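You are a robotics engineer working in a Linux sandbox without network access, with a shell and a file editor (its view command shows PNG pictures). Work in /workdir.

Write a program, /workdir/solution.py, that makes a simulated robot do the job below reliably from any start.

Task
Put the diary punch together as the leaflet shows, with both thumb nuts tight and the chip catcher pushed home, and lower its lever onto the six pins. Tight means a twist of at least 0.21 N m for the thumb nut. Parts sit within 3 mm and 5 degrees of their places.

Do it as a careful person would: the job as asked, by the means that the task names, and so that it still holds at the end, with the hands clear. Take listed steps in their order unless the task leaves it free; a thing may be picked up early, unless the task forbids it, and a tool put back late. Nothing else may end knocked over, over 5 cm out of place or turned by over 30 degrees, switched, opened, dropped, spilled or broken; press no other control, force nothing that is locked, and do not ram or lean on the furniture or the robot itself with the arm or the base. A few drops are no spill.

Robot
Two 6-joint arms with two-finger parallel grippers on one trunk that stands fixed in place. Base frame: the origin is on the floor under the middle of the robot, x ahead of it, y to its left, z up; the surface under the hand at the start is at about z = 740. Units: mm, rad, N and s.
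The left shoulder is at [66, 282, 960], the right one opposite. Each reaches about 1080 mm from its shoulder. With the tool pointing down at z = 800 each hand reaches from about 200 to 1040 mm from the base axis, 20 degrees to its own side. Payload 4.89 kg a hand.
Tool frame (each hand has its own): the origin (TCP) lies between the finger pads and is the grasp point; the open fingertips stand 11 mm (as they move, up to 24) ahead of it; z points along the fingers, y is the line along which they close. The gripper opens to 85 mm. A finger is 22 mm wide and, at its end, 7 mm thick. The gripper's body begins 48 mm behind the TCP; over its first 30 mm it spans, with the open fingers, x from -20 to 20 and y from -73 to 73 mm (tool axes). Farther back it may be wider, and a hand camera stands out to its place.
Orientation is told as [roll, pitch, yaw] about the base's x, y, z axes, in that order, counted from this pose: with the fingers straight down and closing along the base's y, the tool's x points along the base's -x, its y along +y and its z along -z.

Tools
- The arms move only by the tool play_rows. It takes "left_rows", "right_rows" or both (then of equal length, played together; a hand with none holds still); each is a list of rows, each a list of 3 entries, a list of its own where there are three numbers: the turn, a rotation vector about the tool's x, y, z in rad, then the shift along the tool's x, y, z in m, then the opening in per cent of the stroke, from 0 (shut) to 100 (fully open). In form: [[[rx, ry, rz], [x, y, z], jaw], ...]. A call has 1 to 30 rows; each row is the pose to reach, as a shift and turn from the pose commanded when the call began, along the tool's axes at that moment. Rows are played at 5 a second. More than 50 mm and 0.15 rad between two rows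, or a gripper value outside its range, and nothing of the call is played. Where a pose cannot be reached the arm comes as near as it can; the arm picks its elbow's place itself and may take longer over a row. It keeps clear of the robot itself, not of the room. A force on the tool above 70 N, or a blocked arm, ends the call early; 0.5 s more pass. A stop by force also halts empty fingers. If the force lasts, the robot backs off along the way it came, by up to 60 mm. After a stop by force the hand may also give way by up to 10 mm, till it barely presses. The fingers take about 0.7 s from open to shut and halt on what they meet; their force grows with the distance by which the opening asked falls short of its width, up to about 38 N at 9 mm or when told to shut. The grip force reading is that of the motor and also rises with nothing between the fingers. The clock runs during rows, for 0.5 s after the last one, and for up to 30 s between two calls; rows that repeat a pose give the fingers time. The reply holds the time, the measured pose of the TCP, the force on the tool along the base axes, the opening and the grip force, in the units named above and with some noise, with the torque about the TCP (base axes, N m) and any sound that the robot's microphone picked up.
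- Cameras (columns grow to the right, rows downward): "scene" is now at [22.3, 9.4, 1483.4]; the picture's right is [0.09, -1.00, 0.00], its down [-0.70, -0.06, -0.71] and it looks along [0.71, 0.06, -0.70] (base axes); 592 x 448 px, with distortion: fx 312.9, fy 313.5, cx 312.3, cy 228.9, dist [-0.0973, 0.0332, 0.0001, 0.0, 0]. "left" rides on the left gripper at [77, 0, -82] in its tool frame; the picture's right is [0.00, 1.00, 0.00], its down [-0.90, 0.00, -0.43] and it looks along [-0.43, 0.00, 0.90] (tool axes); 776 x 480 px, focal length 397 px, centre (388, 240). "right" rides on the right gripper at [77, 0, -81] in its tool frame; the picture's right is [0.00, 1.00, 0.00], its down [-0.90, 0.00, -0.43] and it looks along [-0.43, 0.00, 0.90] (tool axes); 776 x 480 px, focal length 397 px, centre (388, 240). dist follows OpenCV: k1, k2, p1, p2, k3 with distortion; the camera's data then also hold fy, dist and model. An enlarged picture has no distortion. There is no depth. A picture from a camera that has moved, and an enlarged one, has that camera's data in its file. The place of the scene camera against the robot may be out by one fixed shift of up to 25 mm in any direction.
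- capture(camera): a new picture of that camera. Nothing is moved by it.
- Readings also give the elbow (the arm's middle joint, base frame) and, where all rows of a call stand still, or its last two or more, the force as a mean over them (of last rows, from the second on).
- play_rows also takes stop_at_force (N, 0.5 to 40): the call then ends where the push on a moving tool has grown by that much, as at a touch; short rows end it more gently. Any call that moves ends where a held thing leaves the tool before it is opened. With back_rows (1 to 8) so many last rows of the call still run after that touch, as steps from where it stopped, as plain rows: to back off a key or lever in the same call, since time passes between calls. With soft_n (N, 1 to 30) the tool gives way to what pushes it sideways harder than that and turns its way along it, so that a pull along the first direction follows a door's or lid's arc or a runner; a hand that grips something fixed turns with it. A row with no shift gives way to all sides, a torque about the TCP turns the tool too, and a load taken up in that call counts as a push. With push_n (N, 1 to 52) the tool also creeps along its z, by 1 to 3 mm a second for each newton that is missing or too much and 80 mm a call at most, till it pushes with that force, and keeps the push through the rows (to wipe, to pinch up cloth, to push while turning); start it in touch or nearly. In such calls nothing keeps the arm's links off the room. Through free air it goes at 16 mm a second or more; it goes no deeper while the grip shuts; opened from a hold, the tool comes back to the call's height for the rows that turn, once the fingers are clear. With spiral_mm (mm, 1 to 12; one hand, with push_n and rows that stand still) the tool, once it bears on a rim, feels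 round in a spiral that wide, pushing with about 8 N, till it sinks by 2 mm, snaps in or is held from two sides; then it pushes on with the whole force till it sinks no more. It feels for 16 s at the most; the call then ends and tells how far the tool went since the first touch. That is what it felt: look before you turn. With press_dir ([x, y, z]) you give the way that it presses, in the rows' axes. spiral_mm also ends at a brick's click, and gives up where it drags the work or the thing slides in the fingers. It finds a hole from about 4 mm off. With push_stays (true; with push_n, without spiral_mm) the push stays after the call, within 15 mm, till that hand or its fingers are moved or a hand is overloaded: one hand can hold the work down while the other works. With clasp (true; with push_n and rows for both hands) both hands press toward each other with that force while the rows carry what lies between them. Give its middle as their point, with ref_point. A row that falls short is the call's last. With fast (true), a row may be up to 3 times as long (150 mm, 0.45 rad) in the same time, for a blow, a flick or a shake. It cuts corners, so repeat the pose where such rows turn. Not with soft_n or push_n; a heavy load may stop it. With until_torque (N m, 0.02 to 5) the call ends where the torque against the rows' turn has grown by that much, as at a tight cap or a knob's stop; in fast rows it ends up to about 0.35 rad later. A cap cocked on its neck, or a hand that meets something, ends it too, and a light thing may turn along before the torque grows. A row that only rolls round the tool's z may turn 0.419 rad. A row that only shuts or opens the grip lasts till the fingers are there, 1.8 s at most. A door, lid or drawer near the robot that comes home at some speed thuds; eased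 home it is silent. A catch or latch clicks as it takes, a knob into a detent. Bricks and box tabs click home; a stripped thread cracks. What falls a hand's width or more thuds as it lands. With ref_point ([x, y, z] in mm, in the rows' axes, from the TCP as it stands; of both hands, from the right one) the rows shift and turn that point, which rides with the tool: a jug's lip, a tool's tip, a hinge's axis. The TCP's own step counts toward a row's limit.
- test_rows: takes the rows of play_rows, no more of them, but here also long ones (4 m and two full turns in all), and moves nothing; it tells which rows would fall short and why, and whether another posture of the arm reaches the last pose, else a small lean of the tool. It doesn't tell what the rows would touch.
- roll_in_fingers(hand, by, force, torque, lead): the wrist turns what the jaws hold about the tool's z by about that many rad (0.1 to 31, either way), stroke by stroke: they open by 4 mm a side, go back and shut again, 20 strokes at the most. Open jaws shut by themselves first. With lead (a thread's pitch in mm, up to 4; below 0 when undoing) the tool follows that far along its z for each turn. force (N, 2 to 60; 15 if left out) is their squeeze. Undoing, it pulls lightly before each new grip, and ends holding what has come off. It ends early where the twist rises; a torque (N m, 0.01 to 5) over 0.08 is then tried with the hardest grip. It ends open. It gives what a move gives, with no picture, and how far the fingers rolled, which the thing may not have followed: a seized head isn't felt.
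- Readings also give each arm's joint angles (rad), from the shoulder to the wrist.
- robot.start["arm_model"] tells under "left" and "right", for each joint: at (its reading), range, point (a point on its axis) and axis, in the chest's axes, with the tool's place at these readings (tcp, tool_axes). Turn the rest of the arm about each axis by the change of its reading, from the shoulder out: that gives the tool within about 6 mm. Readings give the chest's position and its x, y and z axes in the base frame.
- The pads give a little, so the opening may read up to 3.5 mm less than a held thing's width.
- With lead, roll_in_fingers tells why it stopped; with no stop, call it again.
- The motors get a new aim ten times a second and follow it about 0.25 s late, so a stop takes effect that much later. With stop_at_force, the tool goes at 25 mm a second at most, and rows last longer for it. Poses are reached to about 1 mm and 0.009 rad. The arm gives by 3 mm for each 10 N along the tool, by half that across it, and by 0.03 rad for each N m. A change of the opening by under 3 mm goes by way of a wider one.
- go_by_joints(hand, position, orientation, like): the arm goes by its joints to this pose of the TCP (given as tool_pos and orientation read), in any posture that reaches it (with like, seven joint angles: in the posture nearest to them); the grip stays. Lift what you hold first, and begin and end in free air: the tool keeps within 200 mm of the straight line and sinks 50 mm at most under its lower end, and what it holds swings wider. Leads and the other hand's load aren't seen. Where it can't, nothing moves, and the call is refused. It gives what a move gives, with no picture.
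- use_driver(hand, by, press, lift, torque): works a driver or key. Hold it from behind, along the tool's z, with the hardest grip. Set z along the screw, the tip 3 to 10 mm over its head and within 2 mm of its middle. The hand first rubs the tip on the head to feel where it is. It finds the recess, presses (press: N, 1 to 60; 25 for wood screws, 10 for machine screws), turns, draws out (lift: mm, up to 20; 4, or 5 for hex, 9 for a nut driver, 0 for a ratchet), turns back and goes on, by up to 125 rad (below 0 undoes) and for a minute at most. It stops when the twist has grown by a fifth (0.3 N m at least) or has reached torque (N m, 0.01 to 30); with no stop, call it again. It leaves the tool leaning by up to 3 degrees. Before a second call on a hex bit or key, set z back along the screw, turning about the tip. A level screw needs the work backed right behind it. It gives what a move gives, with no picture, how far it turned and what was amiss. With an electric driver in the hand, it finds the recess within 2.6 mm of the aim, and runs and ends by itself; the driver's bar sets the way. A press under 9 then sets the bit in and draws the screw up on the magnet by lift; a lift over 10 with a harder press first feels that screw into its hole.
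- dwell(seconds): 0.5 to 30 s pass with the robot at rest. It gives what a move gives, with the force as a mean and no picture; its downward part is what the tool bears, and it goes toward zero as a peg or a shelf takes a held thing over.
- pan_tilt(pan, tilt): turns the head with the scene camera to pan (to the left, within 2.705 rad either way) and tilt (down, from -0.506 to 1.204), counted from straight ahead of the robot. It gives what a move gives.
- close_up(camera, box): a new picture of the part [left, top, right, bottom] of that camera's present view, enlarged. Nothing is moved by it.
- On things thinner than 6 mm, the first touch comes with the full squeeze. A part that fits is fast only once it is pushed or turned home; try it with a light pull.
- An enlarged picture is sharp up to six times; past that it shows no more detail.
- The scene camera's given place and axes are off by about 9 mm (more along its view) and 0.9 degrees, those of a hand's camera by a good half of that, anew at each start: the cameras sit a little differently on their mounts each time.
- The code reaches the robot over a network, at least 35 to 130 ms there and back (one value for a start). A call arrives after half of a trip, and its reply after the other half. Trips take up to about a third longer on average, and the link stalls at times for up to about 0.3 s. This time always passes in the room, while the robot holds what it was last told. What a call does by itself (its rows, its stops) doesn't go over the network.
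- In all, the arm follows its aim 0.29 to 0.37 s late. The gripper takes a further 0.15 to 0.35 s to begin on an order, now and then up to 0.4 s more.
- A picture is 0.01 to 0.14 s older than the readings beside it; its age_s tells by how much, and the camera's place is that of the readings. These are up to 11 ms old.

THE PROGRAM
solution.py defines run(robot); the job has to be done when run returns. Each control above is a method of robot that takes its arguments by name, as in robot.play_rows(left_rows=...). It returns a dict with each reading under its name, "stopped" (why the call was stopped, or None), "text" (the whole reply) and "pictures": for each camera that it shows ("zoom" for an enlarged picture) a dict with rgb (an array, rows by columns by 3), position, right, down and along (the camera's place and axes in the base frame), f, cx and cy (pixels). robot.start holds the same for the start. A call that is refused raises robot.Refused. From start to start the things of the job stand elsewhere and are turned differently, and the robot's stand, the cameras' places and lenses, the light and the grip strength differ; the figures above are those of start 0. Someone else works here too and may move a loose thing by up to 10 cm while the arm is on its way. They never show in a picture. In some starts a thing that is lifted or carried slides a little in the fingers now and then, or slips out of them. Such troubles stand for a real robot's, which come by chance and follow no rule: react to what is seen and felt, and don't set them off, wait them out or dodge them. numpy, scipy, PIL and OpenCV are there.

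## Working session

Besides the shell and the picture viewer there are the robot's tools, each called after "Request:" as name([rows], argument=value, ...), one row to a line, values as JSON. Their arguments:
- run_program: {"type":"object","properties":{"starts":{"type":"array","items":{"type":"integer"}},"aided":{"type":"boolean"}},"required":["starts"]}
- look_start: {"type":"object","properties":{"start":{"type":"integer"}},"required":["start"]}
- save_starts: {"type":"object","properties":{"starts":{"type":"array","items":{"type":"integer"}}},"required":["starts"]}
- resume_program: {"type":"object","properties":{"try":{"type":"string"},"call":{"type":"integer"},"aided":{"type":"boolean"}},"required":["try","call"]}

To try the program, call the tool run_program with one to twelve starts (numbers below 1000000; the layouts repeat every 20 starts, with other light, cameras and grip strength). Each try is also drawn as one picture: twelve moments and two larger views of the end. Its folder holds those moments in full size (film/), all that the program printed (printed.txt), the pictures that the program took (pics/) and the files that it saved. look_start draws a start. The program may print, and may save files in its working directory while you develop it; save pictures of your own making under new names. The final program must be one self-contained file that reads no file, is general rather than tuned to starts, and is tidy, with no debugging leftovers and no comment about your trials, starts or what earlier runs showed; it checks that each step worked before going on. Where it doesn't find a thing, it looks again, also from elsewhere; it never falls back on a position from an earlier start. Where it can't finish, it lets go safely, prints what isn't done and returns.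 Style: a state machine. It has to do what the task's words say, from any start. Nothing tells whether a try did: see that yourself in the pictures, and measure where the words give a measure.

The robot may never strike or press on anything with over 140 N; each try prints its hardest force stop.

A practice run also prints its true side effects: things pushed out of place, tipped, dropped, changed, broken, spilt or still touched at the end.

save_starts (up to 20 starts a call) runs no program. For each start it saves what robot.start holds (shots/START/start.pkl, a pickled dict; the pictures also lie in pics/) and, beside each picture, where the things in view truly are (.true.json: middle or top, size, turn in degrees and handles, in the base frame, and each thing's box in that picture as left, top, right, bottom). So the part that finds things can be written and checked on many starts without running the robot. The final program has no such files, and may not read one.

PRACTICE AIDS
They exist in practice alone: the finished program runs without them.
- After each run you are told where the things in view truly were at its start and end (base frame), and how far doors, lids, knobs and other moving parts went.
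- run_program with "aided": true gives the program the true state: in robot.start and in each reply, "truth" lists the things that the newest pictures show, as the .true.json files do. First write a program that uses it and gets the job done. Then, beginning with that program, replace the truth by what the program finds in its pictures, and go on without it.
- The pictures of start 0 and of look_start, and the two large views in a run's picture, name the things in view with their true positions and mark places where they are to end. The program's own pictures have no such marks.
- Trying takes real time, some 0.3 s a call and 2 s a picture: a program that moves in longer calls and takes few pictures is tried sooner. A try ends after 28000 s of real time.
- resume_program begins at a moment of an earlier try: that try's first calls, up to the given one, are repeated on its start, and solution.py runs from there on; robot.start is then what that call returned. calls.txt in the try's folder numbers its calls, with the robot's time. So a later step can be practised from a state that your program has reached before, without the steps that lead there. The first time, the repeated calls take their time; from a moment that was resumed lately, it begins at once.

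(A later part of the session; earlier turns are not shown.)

Request:
run_program(starts=[92,93,94,95,96,97,98,99,100,101,102,103], aided=true)

```text
start 92: the program ran to its end; ended at 829 s after 413 calls; force stops 0; side effects: none; picture: runs/039_start92/film.png
truly, at the start (base frame, mm): chip catcher middle [682.0, 266.0, 750.0], turned -69.0 degrees; die plate middle [890.0, 290.0, 756.0], turned -90.0 degrees; pin guide middle [804.0, 332.0, 750.0], turned -79.0 degrees; punch pin middle [810.0, -130.0, 768.0], turned -90.0 degrees; punch pin middle [810.0, -170.0, 768.0], turned -90.0 degrees; punch pin middle [810.0, -210.0, 768.0], turned -90.0 degrees; punch pin middle [860.0, -130.0, 768.0], turned -90.0 degrees; punch pin middle [860.0, -170.0, 768.0], turned -90.0 degrees; punch pin middle [860.0, -210.0, 768.0], turned -90.0 degrees; thumb nut middle [770.0, -146.0, 749.0], turned -89.0 degrees; thumb nut middle [767.0, -214.0, 749.0], turned -127.0 degrees
truly, at the end (base frame, mm): chip catcher middle [796.0, 50.0, 756.0], turned -90.0 degrees; die plate middle [816.0, 50.0, 780.0], turned -90.0 degrees; pin guide middle [815.0, 49.0, 795.0], turned -90.0 degrees; punch pin middle [815.0, 97.0, 812.0], turned -90.0 degrees; punch pin middle [815.0, 59.0, 812.0], turned -90.0 degrees; punch pin middle [815.0, 21.0, 812.0], turned -90.0 degrees; punch pin middle [815.0, 78.0, 812.0], turned -90.0 degrees; punch pin middle [815.0, 40.0, 812.0], turned -90.0 degrees; punch pin middle [815.0, 2.0, 812.0], turned -91.0 degrees; thumb nut middle [815.0, -28.0, 814.0], turned -87.0 degrees; thumb nut middle [815.0, 128.0, 814.0], turned -127.0 degrees
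truly, parts that move: diary punch lever turns from 0 (shut) to 125 (open) degrees: 125 at the start, -0 to 125 on the way, -0 at the end

start 93: the program ran to its end; ended at 768 s after 405 calls; force stops 0; side effects: none; picture: runs/039_start93/film.png
truly, at the start (base frame, mm): chip catcher middle [688.0, 306.0, 750.0], turned -111.0 degrees; die plate middle [890.0, 290.0, 756.0], turned -90.0 degrees; pin guide middle [827.0, 330.0, 750.0], turned -91.0 degrees; punch pin middle [810.0, -130.0, 768.0], turned -90.0 degrees; punch pin middle [810.0, -170.0, 768.0], turned -90.0 degrees; punch pin middle [810.0, -210.0, 768.0], turned -90.0 degrees; punch pin middle [860.0, -130.0, 768.0], turned -90.0 degrees; punch pin middle [860.0, -170.0, 768.0], turned -90.0 degrees; punch pin middle [860.0, -210.0, 768.0], turned -90.0 degrees; thumb nut middle [770.0, -159.0, 749.0], turned -84.0 degrees; thumb nut middle [727.0, -215.0, 749.0], turned -88.0 degrees
truly, at the end (base frame, mm): chip catcher middle [796.0, 50.0, 756.0], turned -90.0 degrees; die plate middle [815.0, 49.0, 780.0], turned -90.0 degrees; pin guide middle [815.0, 49.0, 795.0], turned -90.0 degrees; punch pin middle [815.0, 97.0, 812.0], turned -82.0 degrees; punch pin middle [815.0, 59.0, 812.0], turned -89.0 degrees; punch pin middle [816.0, 21.0, 812.0], turned -89.0 degrees; punch pin middle [815.0, 78.0, 812.0], turned -90.0 degrees; punch pin middle [816.0, 40.0, 812.0], turned -90.0 degrees; punch pin middle [815.0, 2.0, 812.0], turned -90.0 degrees; thumb nut middle [815.0, -28.0, 814.0], turned -80.0 degrees; thumb nut middle [815.0, 128.0, 814.0], turned -109.0 degrees
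truly, parts that move: diary punch lever turns from 0 (shut) to 125 (open) degrees: 125 at the start, -0 to 125 on the way, -0 at the end

start 94: the program ran to its end; ended at 740 s after 370 calls; force stops 0; side effects: none; picture: runs/039_start94/film.png
truly, at the start (base frame, mm): chip catcher middle [646.0, 281.0, 750.0], turned -86.0 degrees; die plate middle [893.0, 294.0, 756.0], turned -90.0 degrees; pin guide middle [815.0, 296.0, 750.0], turned -98.0 degrees; punch pin middle [810.0, -130.0, 768.0], turned -90.0 degrees; punch pin middle [810.0, -170.0, 768.0], turned -90.0 degrees; punch pin middle [810.0, -210.0, 768.0], turned -90.0 degrees; punch pin middle [860.0, -130.0, 768.0], turned -90.0 degrees; punch pin middle [860.0, -170.0, 768.0], turned -90.0 degrees; punch pin middle [860.0, -210.0, 768.0], turned -90.0 degrees; thumb nut middle [647.0, -142.0, 749.0], turned -72.0 degrees; thumb nut middle [733.0, -248.0, 749.0], turned -86.0 degrees; diary punch lever middle [940.0, 50.0, 927.0], turned to 125.0 degrees (shut 0.0, open 125.0)
truly, at the end (base frame, mm): chip catcher middle [796.0, 50.0, 756.0], turned -90.0 degrees; die plate middle [815.0, 49.0, 780.0], turned -90.0 degrees; pin guide middle [815.0, 49.0, 795.0], turned -90.0 degrees; punch pin middle [815.0, 97.0, 812.0], turned -88.0 degrees; punch pin middle [815.0, 59.0, 812.0], turned -91.0 degrees; punch pin middle [815.0, 21.0, 812.0], turned -90.0 degrees; punch pin middle [815.0, 78.0, 812.0], turned -86.0 degrees; punch pin middle [815.0, 40.0, 812.0], turned -90.0 degrees; punch pin middle [815.0, 2.0, 812.0], turned -89.0 degrees; thumb nut middle [815.0, -28.0, 814.0], turned -97.0 degrees; thumb nut middle [815.0, 128.0, 814.0], turned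 -113.0 degrees
truly, parts that move: diary punch lever turns from 0 (shut) to 125 (open) degrees: 125 at the start, -0 to 125 on the way, -0 at the end

start 95: the program ran to its end; ended at 926 s after 430 calls; force stops 0; side effects: none; picture: runs/039_start95/film.png
truly, at the start (base frame, mm): chip catcher middle [661.0, 275.0, 750.0], turned -105.0 degrees; die plate middle [890.0, 290.0, 756.0], turned -90.0 degrees; pin guide middle [786.0, 311.0, 750.0], turned -81.0 degrees; punch pin middle [810.0, -130.0, 768.0], turned -90.0 degrees; punch pin middle [810.0, -170.0, 768.0], turned -90.0 degrees; punch pin middle [810.0, -210.0, 768.0], turned -90.0 degrees; punch pin middle [860.0, -130.0, 768.0], turned -90.0 degrees; punch pin middle [860.0, -170.0, 768.0], turned -90.0 degrees; punch pin middle [860.0, -210.0, 768.0], turned -90.0 degrees; thumb nut middle [631.0, -61.0, 749.0], turned -80.0 degrees; thumb nut middle [677.0, -143.0, 749.0], turned -78.0 degrees; diary punch lever middle [940.0, 50.0, 927.0], turned to 125.0 degrees (shut 0.0, open 125.0)
truly, at the end (base frame, mm): chip catcher middle [796.0, 49.0, 756.0], turned -90.0 degrees; die plate middle [815.0, 49.0, 780.0], turned -90.0 degrees; pin guide middle [816.0, 50.0, 795.0], turned -90.0 degrees; punch pin middle [815.0, 97.0, 812.0], turned -90.0 degrees; punch pin middle [816.0, 60.0, 812.0], turned -81.0 degrees; punch pin middle [815.0, 21.0, 812.0], turned -90.0 degrees; punch pin middle [816.0, 78.0, 812.0], turned -90.0 degrees; punch pin middle [815.0, 41.0, 812.0], turned -89.0 degrees; punch pin middle [815.0, 2.0, 812.0], turned -90.0 degrees; thumb nut middle [815.0, -28.0, 814.0], turned -114.0 degrees; thumb nut middle [815.0, 128.0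, 814.0], turned 86.0 degrees
truly, parts that move: diary punch lever turns from 0 (shut) to 125 (open) degrees: 125 at the start, -0 to 125 on the way, -0 at the end

start 96: the program ran to its end; ended at 746 s after 398 calls; force stops 0; side effects: none; picture: runs/039_start96/film.png
truly, at the start (base frame, mm): chip catcher middle [654.0, 270.0, 750.0], turned -107.0 degrees; die plate middle [890.0, 290.0, 756.0], turned -90.0 degrees; pin guide middle [799.0, 337.0, 750.0], turned -102.0 degrees; punch pin middle [810.0, -130.0, 768.0], turned -90.0 degrees; punch pin middle [810.0, -170.0, 768.0], turned -90.0 degrees; punch pin middle [810.0, -210.0, 768.0], turned -90.0 degrees; punch pin middle [860.0, -130.0, 768.0], turned -90.0 degrees; punch pin middle [860.0, -170.0, 768.0], turned -90.0 degrees; punch pin middle [860.0, -210.0, 768.0], turned -90.0 degrees; thumb nut middle [751.0, -129.0, 749.0], turned -104.0 degrees; thumb nut middle [764.0, -243.0, 749.0], turned -119.0 degrees; diary punch lever middle [940.0, 50.0, 927.0], turned to 125.0 degrees (shut 0.0, open 125.0)
truly, at the end (base frame, mm): chip catcher middle [796.0, 50.0, 756.0], turned -90.0 degrees; die plate middle [814.0, 49.0, 780.0], turned -90.0 degrees; pin guide middle [815.0, 50.0, 795.0], turned -90.0 degrees; punch pin middle [815.0, 97.0, 812.0], turned -89.0 degrees; punch pin middle [815.0, 59.0, 812.0], turned -89.0 degrees; punch pin middle [815.0, 22.0, 812.0], turned -89.0 degrees; punch pin middle [815.0, 79.0, 812.0], turned -90.0 degrees; punch pin middle [815.0, 40.0, 812.0], turned -90.0 degrees; punch pin middle [815.0, 3.0, 812.0], turned -89.0 degrees; thumb nut middle [815.0, -28.0, 814.0], turned -129.0 degrees; thumb nut middle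 [815.0, 128.0, 814.0], turned -147.0 degrees
truly, parts that move: diary punch lever turns from 0 (shut) to 125 (open) degrees: 125 at the start, -0 to 125 on the way, -0 at the end

start 97: the program ran to its end; ended at 807 s after 401 calls; force stops 0; side effects: none; picture: runs/039_start97/film.png
truly, at the start (base frame, mm): chip catcher middle [660.0, 266.0, 750.0], turned -91.0 degrees; die plate middle [890.0, 290.0, 756.0], turned -90.0 degrees; pin guide middle [815.0, 292.0, 750.0], turned -97.0 degrees; punch pin middle [810.0, -130.0, 768.0], turned -90.0 degrees; punch pin middle [810.0, -170.0, 768.0], turned -90.0 degrees; punch pin middle [810.0, -210.0, 768.0], turned -90.0 degrees; punch pin middle [860.0, -130.0, 768.0], turned -90.0 degrees; punch pin middle [860.0, -170.0, 768.0], turned -90.0 degrees; punch pin middle [860.0, -210.0, 768.0], turned -90.0 degrees; thumb nut middle [638.0, -26.0, 749.0], turned -121.0 degrees; thumb nut middle [741.0, -111.0, 749.0], turned -93.0 degrees; diary punch lever middle [940.0, 50.0, 927.0], turned to 125.0 degrees (shut 0.0, open 125.0)
truly, at the end (base frame, mm): chip catcher middle [796.0, 49.0, 756.0], turned -90.0 degrees; die plate middle [815.0, 49.0, 780.0], turned -90.0 degrees; pin guide middle [816.0, 49.0, 795.0], turned -90.0 degrees; punch pin middle [815.0, 97.0, 812.0], turned -90.0 degrees; punch pin middle [815.0, 59.0, 812.0], turned -90.0 degrees; punch pin middle [815.0, 21.0, 812.0], turned -90.0 degrees; punch pin middle [815.0, 78.0, 812.0], turned -81.0 degrees; punch pin middle [815.0, 40.0, 812.0], turned -90.0 degrees; punch pin middle [816.0, 2.0, 812.0], turned -90.0 degrees; thumb nut middle [815.0, 128.0, 814.0], turned -155.0 degrees;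 thumb nut middle [815.0, -28.0, 814.0], turned -126.0 degrees
truly, parts that move: diary punch lever turns from 0 (shut) to 125 (open) degrees: 125 at the start, -0 to 125 on the way, -0 at the end

start 98: the program ran to its end; ended at 758 s after 379 calls; force stops 0; side effects: none; picture: runs/039_start98/film.png
truly, at the start (base frame, mm): chip catcher middle [692.0, 288.0, 750.0], turned -79.0 degrees; die plate middle [890.0, 290.0, 756.0], turned -90.0 degrees; pin guide middle [813.0, 265.0, 750.0], turned -77.0 degrees; punch pin middle [810.0, -130.0, 768.0], turned -90.0 degrees; punch pin middle [810.0, -170.0, 768.0], turned -90.0 degrees; punch pin middle [810.0, -210.0, 768.0], turned -90.0 degrees; punch pin middle [860.0, -130.0, 768.0], turned -90.0 degrees; punch pin middle [860.0, -170.0, 768.0], turned -90.0 degrees; punch pin middle [860.0, -210.0, 768.0], turned -90.0 degrees; thumb nut middle [699.0, -95.0, 749.0], turned -110.0 degrees; thumb nut middle [670.0, -201.0, 749.0], turned -123.0 degrees; diary punch lever middle [940.0, 50.0, 927.0], turned to 125.0 degrees (shut 0.0, open 125.0)
truly, at the end (base frame, mm): chip catcher middle [796.0, 51.0, 756.0], turned -90.0 degrees; die plate middle [815.0, 49.0, 780.0], turned -90.0 degrees; pin guide middle [815.0, 50.0, 795.0], turned -90.0 degrees; punch pin middle [815.0, 97.0, 812.0], turned -80.0 degrees; punch pin middle [815.0, 59.0, 812.0], turned -91.0 degrees; punch pin middle [815.0, 21.0, 812.0], turned -91.0 degrees; punch pin middle [815.0, 78.0, 812.0], turned -90.0 degrees; punch pin middle [815.0, 40.0, 812.0], turned -91.0 degrees; punch pin middle [815.0, 3.0, 812.0], turned -90.0 degrees; thumb nut middle [815.0, -28.0, 814.0], turned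 -138.0 degrees; thumb nut middle [815.0, 128.0, 814.0], turned -155.0 degrees
truly, parts that move: diary punch lever turns from 0 (shut) to 125 (open) degrees: 125 at the start, -0 to 125 on the way, -0 at the end

start 99: the program ran to its end; ended at 785 s after 380 calls; force stops 0; side effects: none; picture: runs/039_start99/film.png
truly, at the start (base frame, mm): chip catcher middle [678.0, 288.0, 750.0], turned -91.0 degrees; die plate middle [890.0, 290.0, 756.0], turned -90.0 degrees; pin guide middle [778.0, 332.0, 750.0], turned -88.0 degrees; punch pin middle [810.0, -130.0, 768.0], turned -90.0 degrees; punch pin middle [810.0, -170.0, 768.0], turned -90.0 degrees; punch pin middle [810.0, -210.0, 768.0], turned -90.0 degrees; punch pin middle [860.0, -130.0, 768.0], turned -90.0 degrees; punch pin middle [860.0, -170.0, 768.0], turned -90.0 degrees; punch pin middle [860.0, -210.0, 768.0], turned -90.0 degrees; thumb nut middle [610.0, -87.0, 749.0], turned -78.0 degrees; thumb nut middle [732.0, -94.0, 749.0], turned -111.0 degrees
truly, at the end (base frame, mm): chip catcher middle [796.0, 50.0, 756.0], turned -90.0 degrees; die plate middle [815.0, 50.0, 780.0], turned -90.0 degrees; pin guide middle [815.0, 49.0, 795.0], turned -90.0 degrees; punch pin middle [815.0, 97.0, 812.0], turned -84.0 degrees; punch pin middle [815.0, 59.0, 812.0], turned -90.0 degrees; punch pin middle [815.0, 20.0, 812.0], turned -83.0 degrees; punch pin middle [815.0, 78.0, 812.0], turned -86.0 degrees; punch pin middle [815.0, 39.0, 812.0], turned -84.0 degrees; punch pin middle [815.0, 2.0, 812.0], turned -90.0 degrees; thumb nut middle [815.0, 128.0, 814.0], turned -111.0 degrees; thumb nut middle [815.0, -28.0, 814.0], turned -143.0 degrees
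truly, parts that move: diary punch lever turns from 0 (shut) to 125 (open) degrees: 125 at the start, -0 to 125 on the way, -0 at the end

start 100: the program ran to its end; ended at 843 s after 419 calls; force stops 0; side effects: none; picture: runs/039_start100/film.png
truly, at the start (base frame, mm): chip catcher middle [644.0, 289.0, 750.0], turned -89.0 degrees; die plate middle [890.0, 290.0, 756.0], turned -90.0 degrees; pin guide middle [807.0, 318.0, 750.0], turned -93.0 degrees; punch pin middle [810.0, -130.0, 768.0], turned -90.0 degrees; punch pin middle [810.0, -170.0, 768.0], turned -90.0 degrees; punch pin middle [810.0, -210.0, 768.0], turned -90.0 degrees; punch pin middle [860.0, -130.0, 768.0], turned -90.0 degrees; punch pin middle [860.0, -170.0, 768.0], turned -90.0 degrees; punch pin middle [860.0, -210.0, 768.0], turned -90.0 degrees; thumb nut middle [725.0, -141.0, 749.0], turned -58.0 degrees; thumb nut middle [635.0, -128.0, 749.0], turned -127.0 degrees; diary punch lever middle [940.0, 50.0, 927.0], turned to 125.0 degrees (shut 0.0, open 125.0)
truly, at the end (base frame, mm): chip catcher middle [796.0, 49.0, 756.0], turned -90.0 degrees; die plate middle [815.0, 49.0, 780.0], turned -90.0 degrees; pin guide middle [815.0, 50.0, 795.0], turned -90.0 degrees; punch pin middle [815.0, 3.0, 812.0], turned -90.0 degrees; punch pin middle [815.0, 78.0, 812.0], turned -90.0 degrees; punch pin middle [815.0, 41.0, 812.0], turned -87.0 degrees; punch pin middle [816.0, 98.0, 812.0], turned -89.0 degrees; punch pin middle [815.0, 59.0, 812.0], turned -90.0 degrees; punch pin middle [815.0, 21.0, 812.0], turned -83.0 degrees; thumb nut middle [815.0, 128.0, 814.0], turned -73.0 degrees; thumb nut middle [815.0, -28.0, 814.0], turned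 -151.0 degrees
truly, parts that move: diary punch lever turns from 0 (shut) to 125 (open) degrees: 125 at the start, -0 to 125 on the way, -0 at the end

start 101: the program ran to its end; ended at 1182 s after 584 calls; force stops 0; side effects: punch pin on the floor; picture: runs/039_start101/film.png
truly, at the start (base frame, mm): chip catcher middle [699.0, 257.0, 750.0], turned -73.0 degrees; die plate middle [890.0, 290.0, 756.0], turned -90.0 degrees; pin guide middle [810.0, 327.0, 750.0], turned -85.0 degrees; punch pin middle [810.0, -130.0, 768.0], turned -90.0 degrees; punch pin middle [810.0, -170.0, 768.0], turned -90.0 degrees; punch pin middle [810.0, -210.0, 768.0], turned -90.0 degrees; punch pin middle [860.0, -130.0, 768.0], turned -90.0 degrees; punch pin middle [860.0, -170.0, 768.0], turned -90.0 degrees; punch pin middle [860.0, -210.0, 768.0], turned -90.0 degrees; thumb nut middle [654.0, -43.0, 749.0], turned -72.0 degrees; thumb nut middle [711.0, -109.0, 749.0], turned -125.0 degrees; diary punch lever middle [940.0, 50.0, 927.0], turned to 125.0 degrees (shut 0.0, open 125.0)
truly, at the end (base frame, mm): chip catcher middle [796.0, 49.0, 756.0], turned -90.0 degrees; die plate middle [816.0, 50.0, 780.0], turned -90.0 degrees; pin guide middle [814.0, 49.0, 795.0], turned -90.0 degrees; punch pin middle [815.0, 97.0, 812.0], turned -90.0 degrees; punch pin middle [594.0, -865.0, 6.0], turned -157.0 degrees; thumb nut middle [815.0, -28.0, 814.0], turned -98.0 degrees; thumb nut middle [815.0, 128.0, 814.0], turned -161.0 degrees
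truly, parts that move: diary punch lever turns from 0 (shut) to 125 (open) degrees: 125 at the start, 125 to 125 on the way, 125 at the end

start 102: the program ran to its end; ended at 834 s after 421 calls; force stops 1, the hardest at 75 N; side effects: none; picture: runs/039_start102/film.png
truly, at the start (base frame, mm): chip catcher middle [705.0, 292.0, 750.0], turned -61.0 degrees; die plate middle [890.0, 290.0, 756.0], turned -90.0 degrees; pin guide middle [817.0, 294.0, 750.0], turned -87.0 degrees; punch pin middle [810.0, -130.0, 768.0], turned -90.0 degrees; punch pin middle [810.0, -170.0, 768.0], turned -90.0 degrees; punch pin middle [810.0, -210.0, 768.0], turned -90.0 degrees; punch pin middle [860.0, -130.0, 768.0], turned -90.0 degrees; punch pin middle [860.0, -170.0, 768.0], turned -90.0 degrees; punch pin middle [860.0, -210.0, 768.0], turned -90.0 degrees; thumb nut middle [732.0, -145.0, 749.0], turned -80.0 degrees; thumb nut middle [791.0, -255.0, 749.0], turned -90.0 degrees; diary punch lever middle [940.0, 50.0, 927.0], turned to 125.0 degrees (shut 0.0, open 125.0)
truly, at the end (base frame, mm): chip catcher middle [796.0, 50.0, 756.0], turned -90.0 degrees; die plate middle [815.0, 50.0, 780.0], turned -90.0 degrees; pin guide middle [814.0, 49.0, 795.0], turned -90.0 degrees; punch pin middle [814.0, 97.0, 812.0], turned -91.0 degrees; punch pin middle [815.0, 59.0, 812.0], turned -90.0 degrees; punch pin middle [814.0, 2.0, 812.0], turned 148.0 degrees; punch pin middle [815.0, 78.0, 812.0], turned -90.0 degrees; punch pin middle [815.0, 40.0, 812.0], turned -90.0 degrees; punch pin middle [814.0, 21.0, 812.0], turned -90.0 degrees; thumb nut middle [815.0, -28.0, 814.0], turned -114.0 degrees; thumb nut middle [815.0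, 128.0, 814.0], turned -160.0 degrees
truly, parts that move: diary punch lever turns from 0 (shut) to 125 (open) degrees: 125 at the start, -0 to 125 on the way, -0 at the end

start 103: the program ran to its end; ended at 830 s after 393 calls; force stops 0; side effects: none; picture: runs/039_start103/film.png
truly, at the start (base frame, mm): chip catcher middle [638.0, 232.0, 750.0], turned -98.0 degrees; die plate middle [888.0, 285.0, 756.0], turned -92.0 degrees; pin guide middle [803.0, 333.0, 750.0], turned -103.0 degrees; punch pin middle [810.0, -130.0, 768.0], turned -90.0 degrees; punch pin middle [810.0, -170.0, 768.0], turned -90.0 degrees; punch pin middle [810.0, -210.0, 768.0], turned -90.0 degrees; punch pin middle [860.0, -130.0, 768.0], turned -90.0 degrees; punch pin middle [860.0, -170.0, 768.0], turned -90.0 degrees; punch pin middle [860.0, -210.0, 768.0], turned -90.0 degrees; thumb nut middle [664.0, -128.0, 749.0], turned -91.0 degrees; thumb nut middle [788.0, -261.0, 749.0], turned -58.0 degrees
truly, at the end (base frame, mm): chip catcher middle [796.0, 49.0, 756.0], turned -90.0 degrees; die plate middle [816.0, 49.0, 780.0], turned -90.0 degrees; pin guide middle [815.0, 49.0, 795.0], turned -90.0 degrees; punch pin middle [814.0, 97.0, 812.0], turned -90.0 degrees; punch pin middle [815.0, 58.0, 812.0], turned -90.0 degrees; punch pin middle [814.0, 21.0, 812.0], turned -82.0 degrees; punch pin middle [815.0, 78.0, 812.0], turned -81.0 degrees; punch pin middle [815.0, 40.0, 812.0], turned -90.0 degrees; punch pin middle [815.0, 1.0, 812.0], turned -77.0 degrees; thumb nut middle [815.0, -28.0, 814.0], turned -116.0 degrees; thumb nut middle [815.0, 128.0, 814.0], turned -90.0 degrees
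truly, parts that move: diary punch lever turns from 0 (shut) to 125 (open) degrees: 125 at the start, -0 to 125 on the way, -0 at the end
```

```bash
cd /workdir; cp dev/final_035.py solution.py; ls; ls runs | tail -30; cat dev/sum.sh; sh dev/sum.sh runs/039_start101 runs/039_start102
```

```text
__pycache__
data
dev
log.txt
pics
runs
shots
solution.py
src
src_029
src_032
src_v0
start0
035_start76
035_start77
035_start78
035_start79
036_start80
036_start81
036_start82
036_start83
036_start84
036_start85
036_start86
036_start87
036_start88
036_start89
036_start90
036_start91
037_start81
038_start81
039_start100
039_start101
039_start102
039_start103
039_start92
039_start93
039_start94
039_start95
039_start96
039_start97
039_start98
039_start99
for d in "$@"; do echo "== $d"; grep -E -A1 "measure_round \[" $d/log.txt | grep choose > /tmp/_g; grep -E "PRINT|CRASH|Error|SLIP|stop:|measure_round \[|^calls" $d/log.txt | cat - /tmp/_g | sed -E 's/^ *(PRINT|stop:) ([0-9.]+)/\2 \1/; s/^ +//; s/.*SLIP.*-> ([0-9.]+) (.*)/\1 SLIP \2/' | sort -n | grep -v "left the tool" | sed -E 's/\[\(\[.*//; s/Setback in "[^"]*": //; s/measure_round \[[^]]*\]/meas/; s/array//; s/ +/ /g; s/choose_grasp/grasp/; s/stopped in row//; s/; the commanded.*//' | cut -c1-110; done
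== runs/039_start101
calls 584 cpu 59.805158152
497.9 stop:  2 (right hand): it sank and bears again, or is held from two sides
577.5 stop:  2 (right hand): it sank and bears again, or is held from two sides
610.4 stop:  2 (right hand): it sank and bears again, or is held from two sides
627.1 PRINT the part slipped out of the fingers.
627.1 SLIP [801.6, -139.9, 899.1] 0.2 18
663.3 stop:  2 (right hand): it sank and bears again, or is held from two sides
683.0 grasp right yaw -0.84 2.25 lean 0.03 w 11 cost 0.0 reach 160 220
683.0 meas (([ 784.9, -294.6, 745.4]), [0.67, -0.74, 0.03]) 
713.5 PRINT the part slipped out of the fingers.
713.5 SLIP [694.4, -190.8, 806.7] 0.0 30
734.0 grasp right yaw -0.87 2.25 lean 0.03 w 11 cost 0.0 reach 223 220
734.0 meas (([ 696.3, -202.8, 745.5]), [0.64, -0.77, 0.03]) 
761.0 PRINT the part slipped out of the fingers.
761.0 SLIP [645.7, -201.8, 805.8] 0.0 30
778.5 grasp right yaw -0.14 -0.90 lean 0.02 w 11 cost 0.0 reach 237 220
778.5 meas (([ 710.6, -250.8, 745.3]), [-0.99, 0.14, 0.02]) 
826.3 grasp right yaw 2.24 1.57 lean 0.93 w 12 cost 0.0 reach 283 114
826.3 meas (([ 704.5, -203.4, 745.3]), [-0.62, 0.78, 0.03]) 
849.8 PRINT the part slipped out of the fingers.
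849.8 SLIP [699.6, -157.1, 909.8] 0.1 24
891.0 PRINT no loose pin is to be seen.
931.6 PRINT no loose pin is to be seen.
972.3 PRINT no loose pin is to be seen.
1013.1 PRINT no loose pin is to be seen.
1053.8 PRINT no loose pin is to be seen.
1094.6 PRINT no loose pin is to be seen.
1135.5 PRINT no loose pin is to be seen.
1176.2 PRINT no loose pin is to be seen.
1182.0 PRINT Not done: put the pins in; look the punch over; lower the lever.
== runs/039_start102
calls 421 cpu 34.13726264
164.1 PRINT the left arm was stopped:  20 (left hand): the force on the tool passed its limit at 75 N (the rea
164.1 stop:  20 (left hand): the force on the tool passed its limit at 75 N (the readings are from after the
644.5 PRINT the part slipped out of the fingers.
644.5 SLIP [782.6, 14.4, 904.0] 0.1 18
689.6 grasp right yaw 1.76 0.38 lean 0.02 w 47.0 cost 17.0 reach 38 214
689.6 meas (([846. , -74.8, 746. ]), [-0.88, -0.47, 0.02]) 
736.5 grasp right yaw 2.27 1.57 lean 0.94 w 12 cost 0.0 reach 293 114
736.5 meas (([ 703.1, -206.8, 746.1]), [-0.64, 0.76, 0.02]) 
834.1 PRINT The punch is together and its lever is down.
```

```bash
cd /workdir; ls runs/039_start101 runs/039_start102; awk '{print NR": "$0}' runs/039_start101/log.txt | grep -n "" | sed -n '1,5p' | cut -c1-200; grep -n -E "SLIP" runs/039_start101/log.txt | cut -c1-250; wc -l src/*
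```

```text
runs/039_start101:
calls.txt
film
film.png
log.txt
meta.pkl
pics
printed.txt
solution.py

runs/039_start102:
calls.txt
film
film.png
log.txt
meta.pkl
pics
printed.txt
solution.py
1:1:  pic 0 call 3 t 6.0 FIND_PUNCH  scene
2:2:  pic 1 call 5 t 11.1 FIND_PUNCH calibrate right
3:3:  pic 2 call 7 t 15.4 FIND_PUNCH calibrate right
4:4:  pic 3 call 9 t 19.8 FIND_PUNCH calibrate right
5:5:  pic 4 call 11 t 23.6 FIND_PUNCH calibrate right
174:   SLIP ['put_in', 'carry', 'move', 'play'] 624.6 [810.0, -217.4, 841.9] 12.0 -> 627.1 [801.6, -139.9, 899.1] 0.2 18
199:   SLIP ['set_down', 'carry', 'move', 'play'] 706.5 [796.9, -307.1, 805.6] 11.9 -> 713.5 [694.4, -190.8, 806.7] 0.0 30
210:   SLIP ['set_down', 'carry', 'move', 'play'] 757.8 [708.0, -216.7, 805.5] 12.1 -> 761.0 [645.7, -201.8, 805.8] 0.0 30
232:   SLIP ['put_in', 'carry', 'move', 'play'] 847.2 [685.0, -180.7, 803.9] 11.5 -> 849.8 [699.6, -157.1, 909.8] 0.1 24
  161 src/a_head.py
  152 src/b_arm.py
   86 src/c_view.py
  422 src/d_sight.py
  244 src/e_parts.py
  420 src/f_bench.py
  256 src/g_job.py
 1741 total
```

```bash
cd /workdir; cat src/a_head.py src/b_*.py
```

```text
"""Puts the six-hole diary punch together as its leaflet shows.

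Order: chip catcher, die plate, pin guide, two thumb nuts, six pins, lever.
Lengths are in mm, angles in rad, forces in N. Poses are 4 x 4 matrices in the
base frame. The punch's own frame lies on the table midway between its studs,
with x towards the lever's hinge and y along the row of holes.
"""
from collections import defaultdict
from contextlib import suppress
from copy import copy
from dataclasses import dataclass, field, replace
from enum import Enum
from itertools import product

import cv2
import numpy as np
from scipy import fft, ndimage
from scipy.spatial.transform import Rotation

TABLE_Z = 740.0                 # rough; measured once the punch is in view

# The punch, in its own frame.
PLATE_TOP = 6.0
BLOCK_TOP = 36.0
TUNNEL_MOUTH = -45.0
STUD_Y = 78.0
STUD_TOP = 73.0
PIN_HOLES_Y = 19.0 * np.arange(-2.5, 3.0)
HINGE = np.array([65.0, 0.0, 102.0])
LEVER_OPEN = np.radians(125)
HANDLE_RADIUS = 168.0
LEVER_FOOT = 35.0               # the open lever leans back from here,
LEAFLET_FOOT = 110.0            # and the leaflet from here or farther off
LEANING_BACK = 1 / 3
ROUND_PLACE = np.array([-120.0, -240.0, 0.0])   # free table, to lay round parts on
BAR_PLACE = np.array([-125.0, 230.0, 0.0])      # and bars, once the chip catcher is in
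LEVER_BERTH = 120.0             # to either side: nearer than this a hand keeps in front of the lever

# The parts. Each has its origin in the middle of its underside.
BAR_SIDES = (-15.0, 15.0)       # of the die plate and the pin guide
BAR_ENDS = (-92.0, 92.0)
DIE_THICK = 9.0
DIE_REST = 12.0                 # the height of the block that it is kept on
GUIDE_THICK = 20.0
GUIDE_FOOT = 3.0
GUIDE_TOP = BLOCK_TOP + DIE_THICK + GUIDE_THICK
CATCHER_HOME = -8.0
NUT_HEIGHT = 18.0
NUT_WIDTH = 27.0
NUT_OPENING = 37.0
PIN_LENGTH = 47.0
PIN_HEAD = 12.0
PIN_IN_RACK = 5.0
RACK_TOP = 19.0
RACK_MARGIN = 21.0              # from the outer pins to its edge
PIN_SEAT = GUIDE_TOP - 16.5
UPRIGHT = 0.96                  # the least cosine of the lean of a round part that stands
RIGHT_WAY_UP = 0.8              # and of a flat one that can be taken as it lies

# Twists on a thumb nut, in N m. It is tight from 0.21 on.
SNUG = 0.12
TIGHT_ENOUGH = 0.30
TIGHTEN_TO = 0.45

# The gripper and its camera.
STROKE = 85.0
PINCH = 19.0                    # ahead of the TCP: where the pads hold a part
CAMERA_AT = np.array([77.0, 0.0, -82.0])
CLEAR_SIGHT = np.array([-0.36, 0.0, 0.93])      # a line of sight that passes the fingers
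MOUNT_SPREAD = (4, 4, 7, 0.012, 0.012, 0.012)
HAND_RADIUS = 80.0              # the room that it needs to turn in
TRAVEL_HEIGHT = 170.0           # of the TCP over the table: clear of all but the lever
CLEARANCE = 22.0                # between what is carried and what it passes

SHADE_NOISE = 3.0               # the pictures' grain

SETBACKS_A_STEP = 8
SETBACKS_IN_ALL = 30

X, Y, Z = np.eye(3)
FLIP = np.diag([-1.0, 1.0, -1.0, 1.0])     # a tool that points straight down
MIRROR = np.diag([1.0, -1.0, 1.0, 1.0])


class Setback(Exception):
    """A step went wrong in a way that another attempt may mend."""


# --------------------------------------------------------------------------
# Poses
# --------------------------------------------------------------------------

def turn(vector):
    return Rotation.from_rotvec(vector).as_matrix()


def turn_vector(matrix):
    return Rotation.from_matrix(matrix).as_rotvec()


def pose(position=(0, 0, 0), axes=None):
    result = np.eye(4)
    result[:3, 3] = position
    if axes is not None:
        result[:3, :3] = axes
    return result


def nudge(change):
    return pose(change[:3], turn(change[3:]))


def change_of(frame):
    return np.concatenate([frame[:3, 3], turn_vector(frame[:3, :3])])


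def upright(position, yaw):
    return pose(position, turn(Z * yaw))


def tool_axes(pitch=0.0, yaw=0.0, roll=0.0):
    """Axes of a tool that is turned from pointing straight down."""
    return Rotation.from_euler('xyz', [roll, pitch, yaw]).as_matrix() @ FLIP[:3, :3]


def inverse(frame):
    return np.linalg.inv(frame)


def place(frame, points):
    return np.asarray(points, float) @ frame[:3, :3].T + frame[:3, 3]


def shifted(frame, shift):
    return pose(frame[:3, 3] + shift, frame[:3, :3])


def heading(frame):
    return np.arctan2(frame[1, 0], frame[0, 0])


def tool_yaw(tool):
    return heading(tool @ FLIP)


def unit(vectors):
    vectors = np.asarray(vectors, float)
    return vectors / np.maximum(np.linalg.norm(vectors, axis=-1, keepdims=True), 1e-9)


def gap(a, b):
    """Distance and angle between two poses."""
    return (np.linalg.norm(a[:3, 3] - b[:3, 3]),
            np.linalg.norm(turn_vector(a[:3, :3].T @ b[:3, :3])))


def blend(a, b, share):
    swing = turn_vector(a[:3, :3].T @ b[:3, :3])
    return pose(a[:3, 3] + share * (b[:3, 3] - a[:3, 3]), a[:3, :3] @ turn(share * swing))


# --------------------------------------------------------------------------
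# Arms
# --------------------------------------------------------------------------

class Arm:
    """One arm. Rows count from the commanded pose, so that pose is tracked as `aim`."""

    def __init__(self, robot, name):
        self.robot = robot
        self.name = name
        self.side = 1 if name == 'left' else -1
        self.read(robot.start)
        self.lens = robot.start['pictures'][name]
        self.mount = inverse(self.tool) @ given_pose(self.lens)
        self.opening = min(self.width, STROKE)
        self.take_aim_from_reading()
        self.measure_links(robot.start)

    def read(self, reply):
        roll, pitch, yaw = reply[self.name + '_orientation']
        self.tool = pose(reply[self.name + '_tool_pos'], tool_axes(pitch, yaw, roll))
        self.force = np.array(reply[self.name + '_force'])
        self.moment = np.array(reply[self.name + '_moment'])
        self.width = reply[self.name + '_width']

    def take_aim_from_reading(self):
        self.aim = self.tool.copy()
        self.readings = 1

    def measure_links(self, start):
        model = start['arm_model'][self.name]
        chest = pose(start['chest position'], np.array(start['chest axes']).T)
        joints = place(chest, model['point'])
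        across = unit(chest[:3, :3] @ model['axis'][1])
        tcp = place(chest, model['tcp'])
        along = chest[:3, :3] @ model['tool_axes'][2]

        def in_plane(vector):
            return np.linalg.norm(vector - across * (vector @ across))

        self.shoulder = joints[0]
        self.span = in_plane(joints[3] - joints[1]) + in_plane(joints[4] - joints[3])
        self.hand_length = (tcp - joints[5]) @ along
        wrist = tcp - self.hand_length * along
        self.wrist_length = np.linalg.norm(wrist - joints[5])
        self.wrist_offset = (wrist - joints[0]) @ across

    def spare_reach(self, tool):
        """How far the elbow is from being stretched out with the tool at this pose."""
        wrist = tool[:3, 3] - self.hand_length * tool[:3, 2] - self.shoulder
        distance = max(np.hypot(wrist[0], wrist[1]), 2 * abs(self.wrist_offset))
        bearing = np.arctan2(wrist[1], wrist[0]) - np.arcsin(self.wrist_offset / distance)
        across = turn(Z * bearing) @ Y
        forearm_end = (wrist - self.wrist_offset * across
                       + self.wrist_length * unit(np.cross(across, tool[:3, 2])))
        return self.span - np.linalg.norm(forearm_end)

    def within_reach(self, tool):
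        """This pose, drawn towards the shoulder if the elbow would be stretched out."""
        inward = unit((self.shoulder - tool[:3, 3]) * (1, 1, 0))
        return shifted(tool, inward * np.clip(18 - self.spare_reach(tool), 0, 80))

    def play(self, poses, **options):
        """Plays one call. Returns why it was stopped, or None."""
        start, back = self.aim, inverse(self.aim)
        rows = []
        for target in poses:
            step = back @ target
            rows.append([turn_vector(step[:3, :3]).tolist(), (step[:3, 3] / 1000).tolist(),
                         float(100 * self.opening / STROKE)])
        reply = self.robot.play_rows(**{self.name + '_rows': rows}, **options)
        self.read(reply)
        stopped = reply['stopped']
        if stopped and "row's line" in stopped:
            self.aim = min((blend(a, b, share) for a, b in zip([start] + poses, poses)
                            for share in np.linspace(0, 1, 11)),
                           key=lambda on_line: np.dot(gap(on_line, self.tool), (1, 100)))
        elif stopped or 'push_n' in options:
            self.take_aim_from_reading()
        else:
            self.aim = poses[-1]
        if stopped and 'left the tool' in stopped and 'until_torque' not in options:
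            raise Setback('the part slipped out of the fingers')
        if stopped and not options:
            raise Setback('the %s arm was stopped: %s' % (self.name, stopped))
        return stopped

    def rows_to(self, targets, step, swing):
        poses, last = [], self.aim
        for target in targets:
            distance, angle = gap(last, target)
            count = int(np.ceil(max(distance / step, angle / swing, 1e-3)))
            poses += [blend(last, target, (k + 1) / count) for k in range(count)]
            last = target
        return poses

    def move(self, *targets, step=35.0, swing=0.13, rest=2, free=True):
        """Moves through the poses in straight lines. `free`: the tool ends touching nothing."""
        poses = self.rows_to(targets, step, swing) + [targets[-1]] * rest
        for first in range(0, len(poses), 30):
            self.play(poses[first:first + 30])
        if free and rest >= 2:
            distance, angle = gap(self.aim, self.tool)
            if distance > 12 or angle > 0.08:
                self.take_aim_from_reading()
                raise Setback('the %s arm fell short of a pose' % self.name)
            self.readings += 1
            self.aim = blend(self.aim, self.tool, max(0.15, 1 / self.readings))

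    def settle(self, target, point=(0, 0, 0), within=0.4):
        """Nudges the tool until a point that rides with it stands over its target."""
        for _ in range(4):
            miss = place(target, point) - place(self.tool, point)
            twist = turn_vector(target[:3, :3] @ self.tool[:3, :3].T)
            if np.hypot(miss[0], miss[1]) < within and abs(twist[2]) < 0.005:
                return
            nudged = pose(self.aim[:3, 3], turn(0.6 * twist) @ self.aim[:3, :3])
            nudged = shifted(nudged, place(self.aim, point) + 0.7 * miss - place(nudged, point))
            self.move(nudged, rest=1)

    def feel(self, shift, force, step=5.0):
        """Moves straight by `shift` till something pushes back. Tells whether it did."""
        poses = self.rows_to([shifted(self.aim, shift)], step, 0.1)
        return any(self.play(poses[first:first + 30], stop_at_force=force)
                   for first in range(0, len(poses), 30))

    def search_hole(self, force, radius):
        """Feels round in a spiral, pressing straight down."""
        down = self.aim[:3, :3].T @ -Z
        self.play([self.aim] * 2, push_n=force, spiral_mm=radius, press_dir=down.tolist())

    def grip(self, opening):
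        self.opening = opening
        self.play([self.aim] * 2)

    def dwell(self, seconds):
        self.read(self.robot.dwell(seconds=seconds))

    def look(self, around=None):
        """A picture from the hand's camera; enlarged to just show the points `around`."""
        if around is None:
            return View(self.robot.capture(camera=self.name)['pictures'][self.name], self)
        rows, columns = self.lens['rgb'].shape[:2]
        seen = place(inverse(self.tool @ self.mount), around)
        pixels = seen[:, :2] / seen[:, 2:] * self.lens['f'] + (self.lens['cx'], self.lens['cy'])
        low, high = pixels.min(0), pixels.max(0)
        size = np.array([columns, rows]) * np.clip(max((high - low) / (columns, rows)), 0.2, 1)
        corner = np.clip((low + high - size) / 2, 0, (columns, rows) - size)
        box = [int(value) for value in (*corner, *(corner + size))]
        return View(self.robot.close_up(camera=self.name, box=box)['pictures']['zoom'], self)
```

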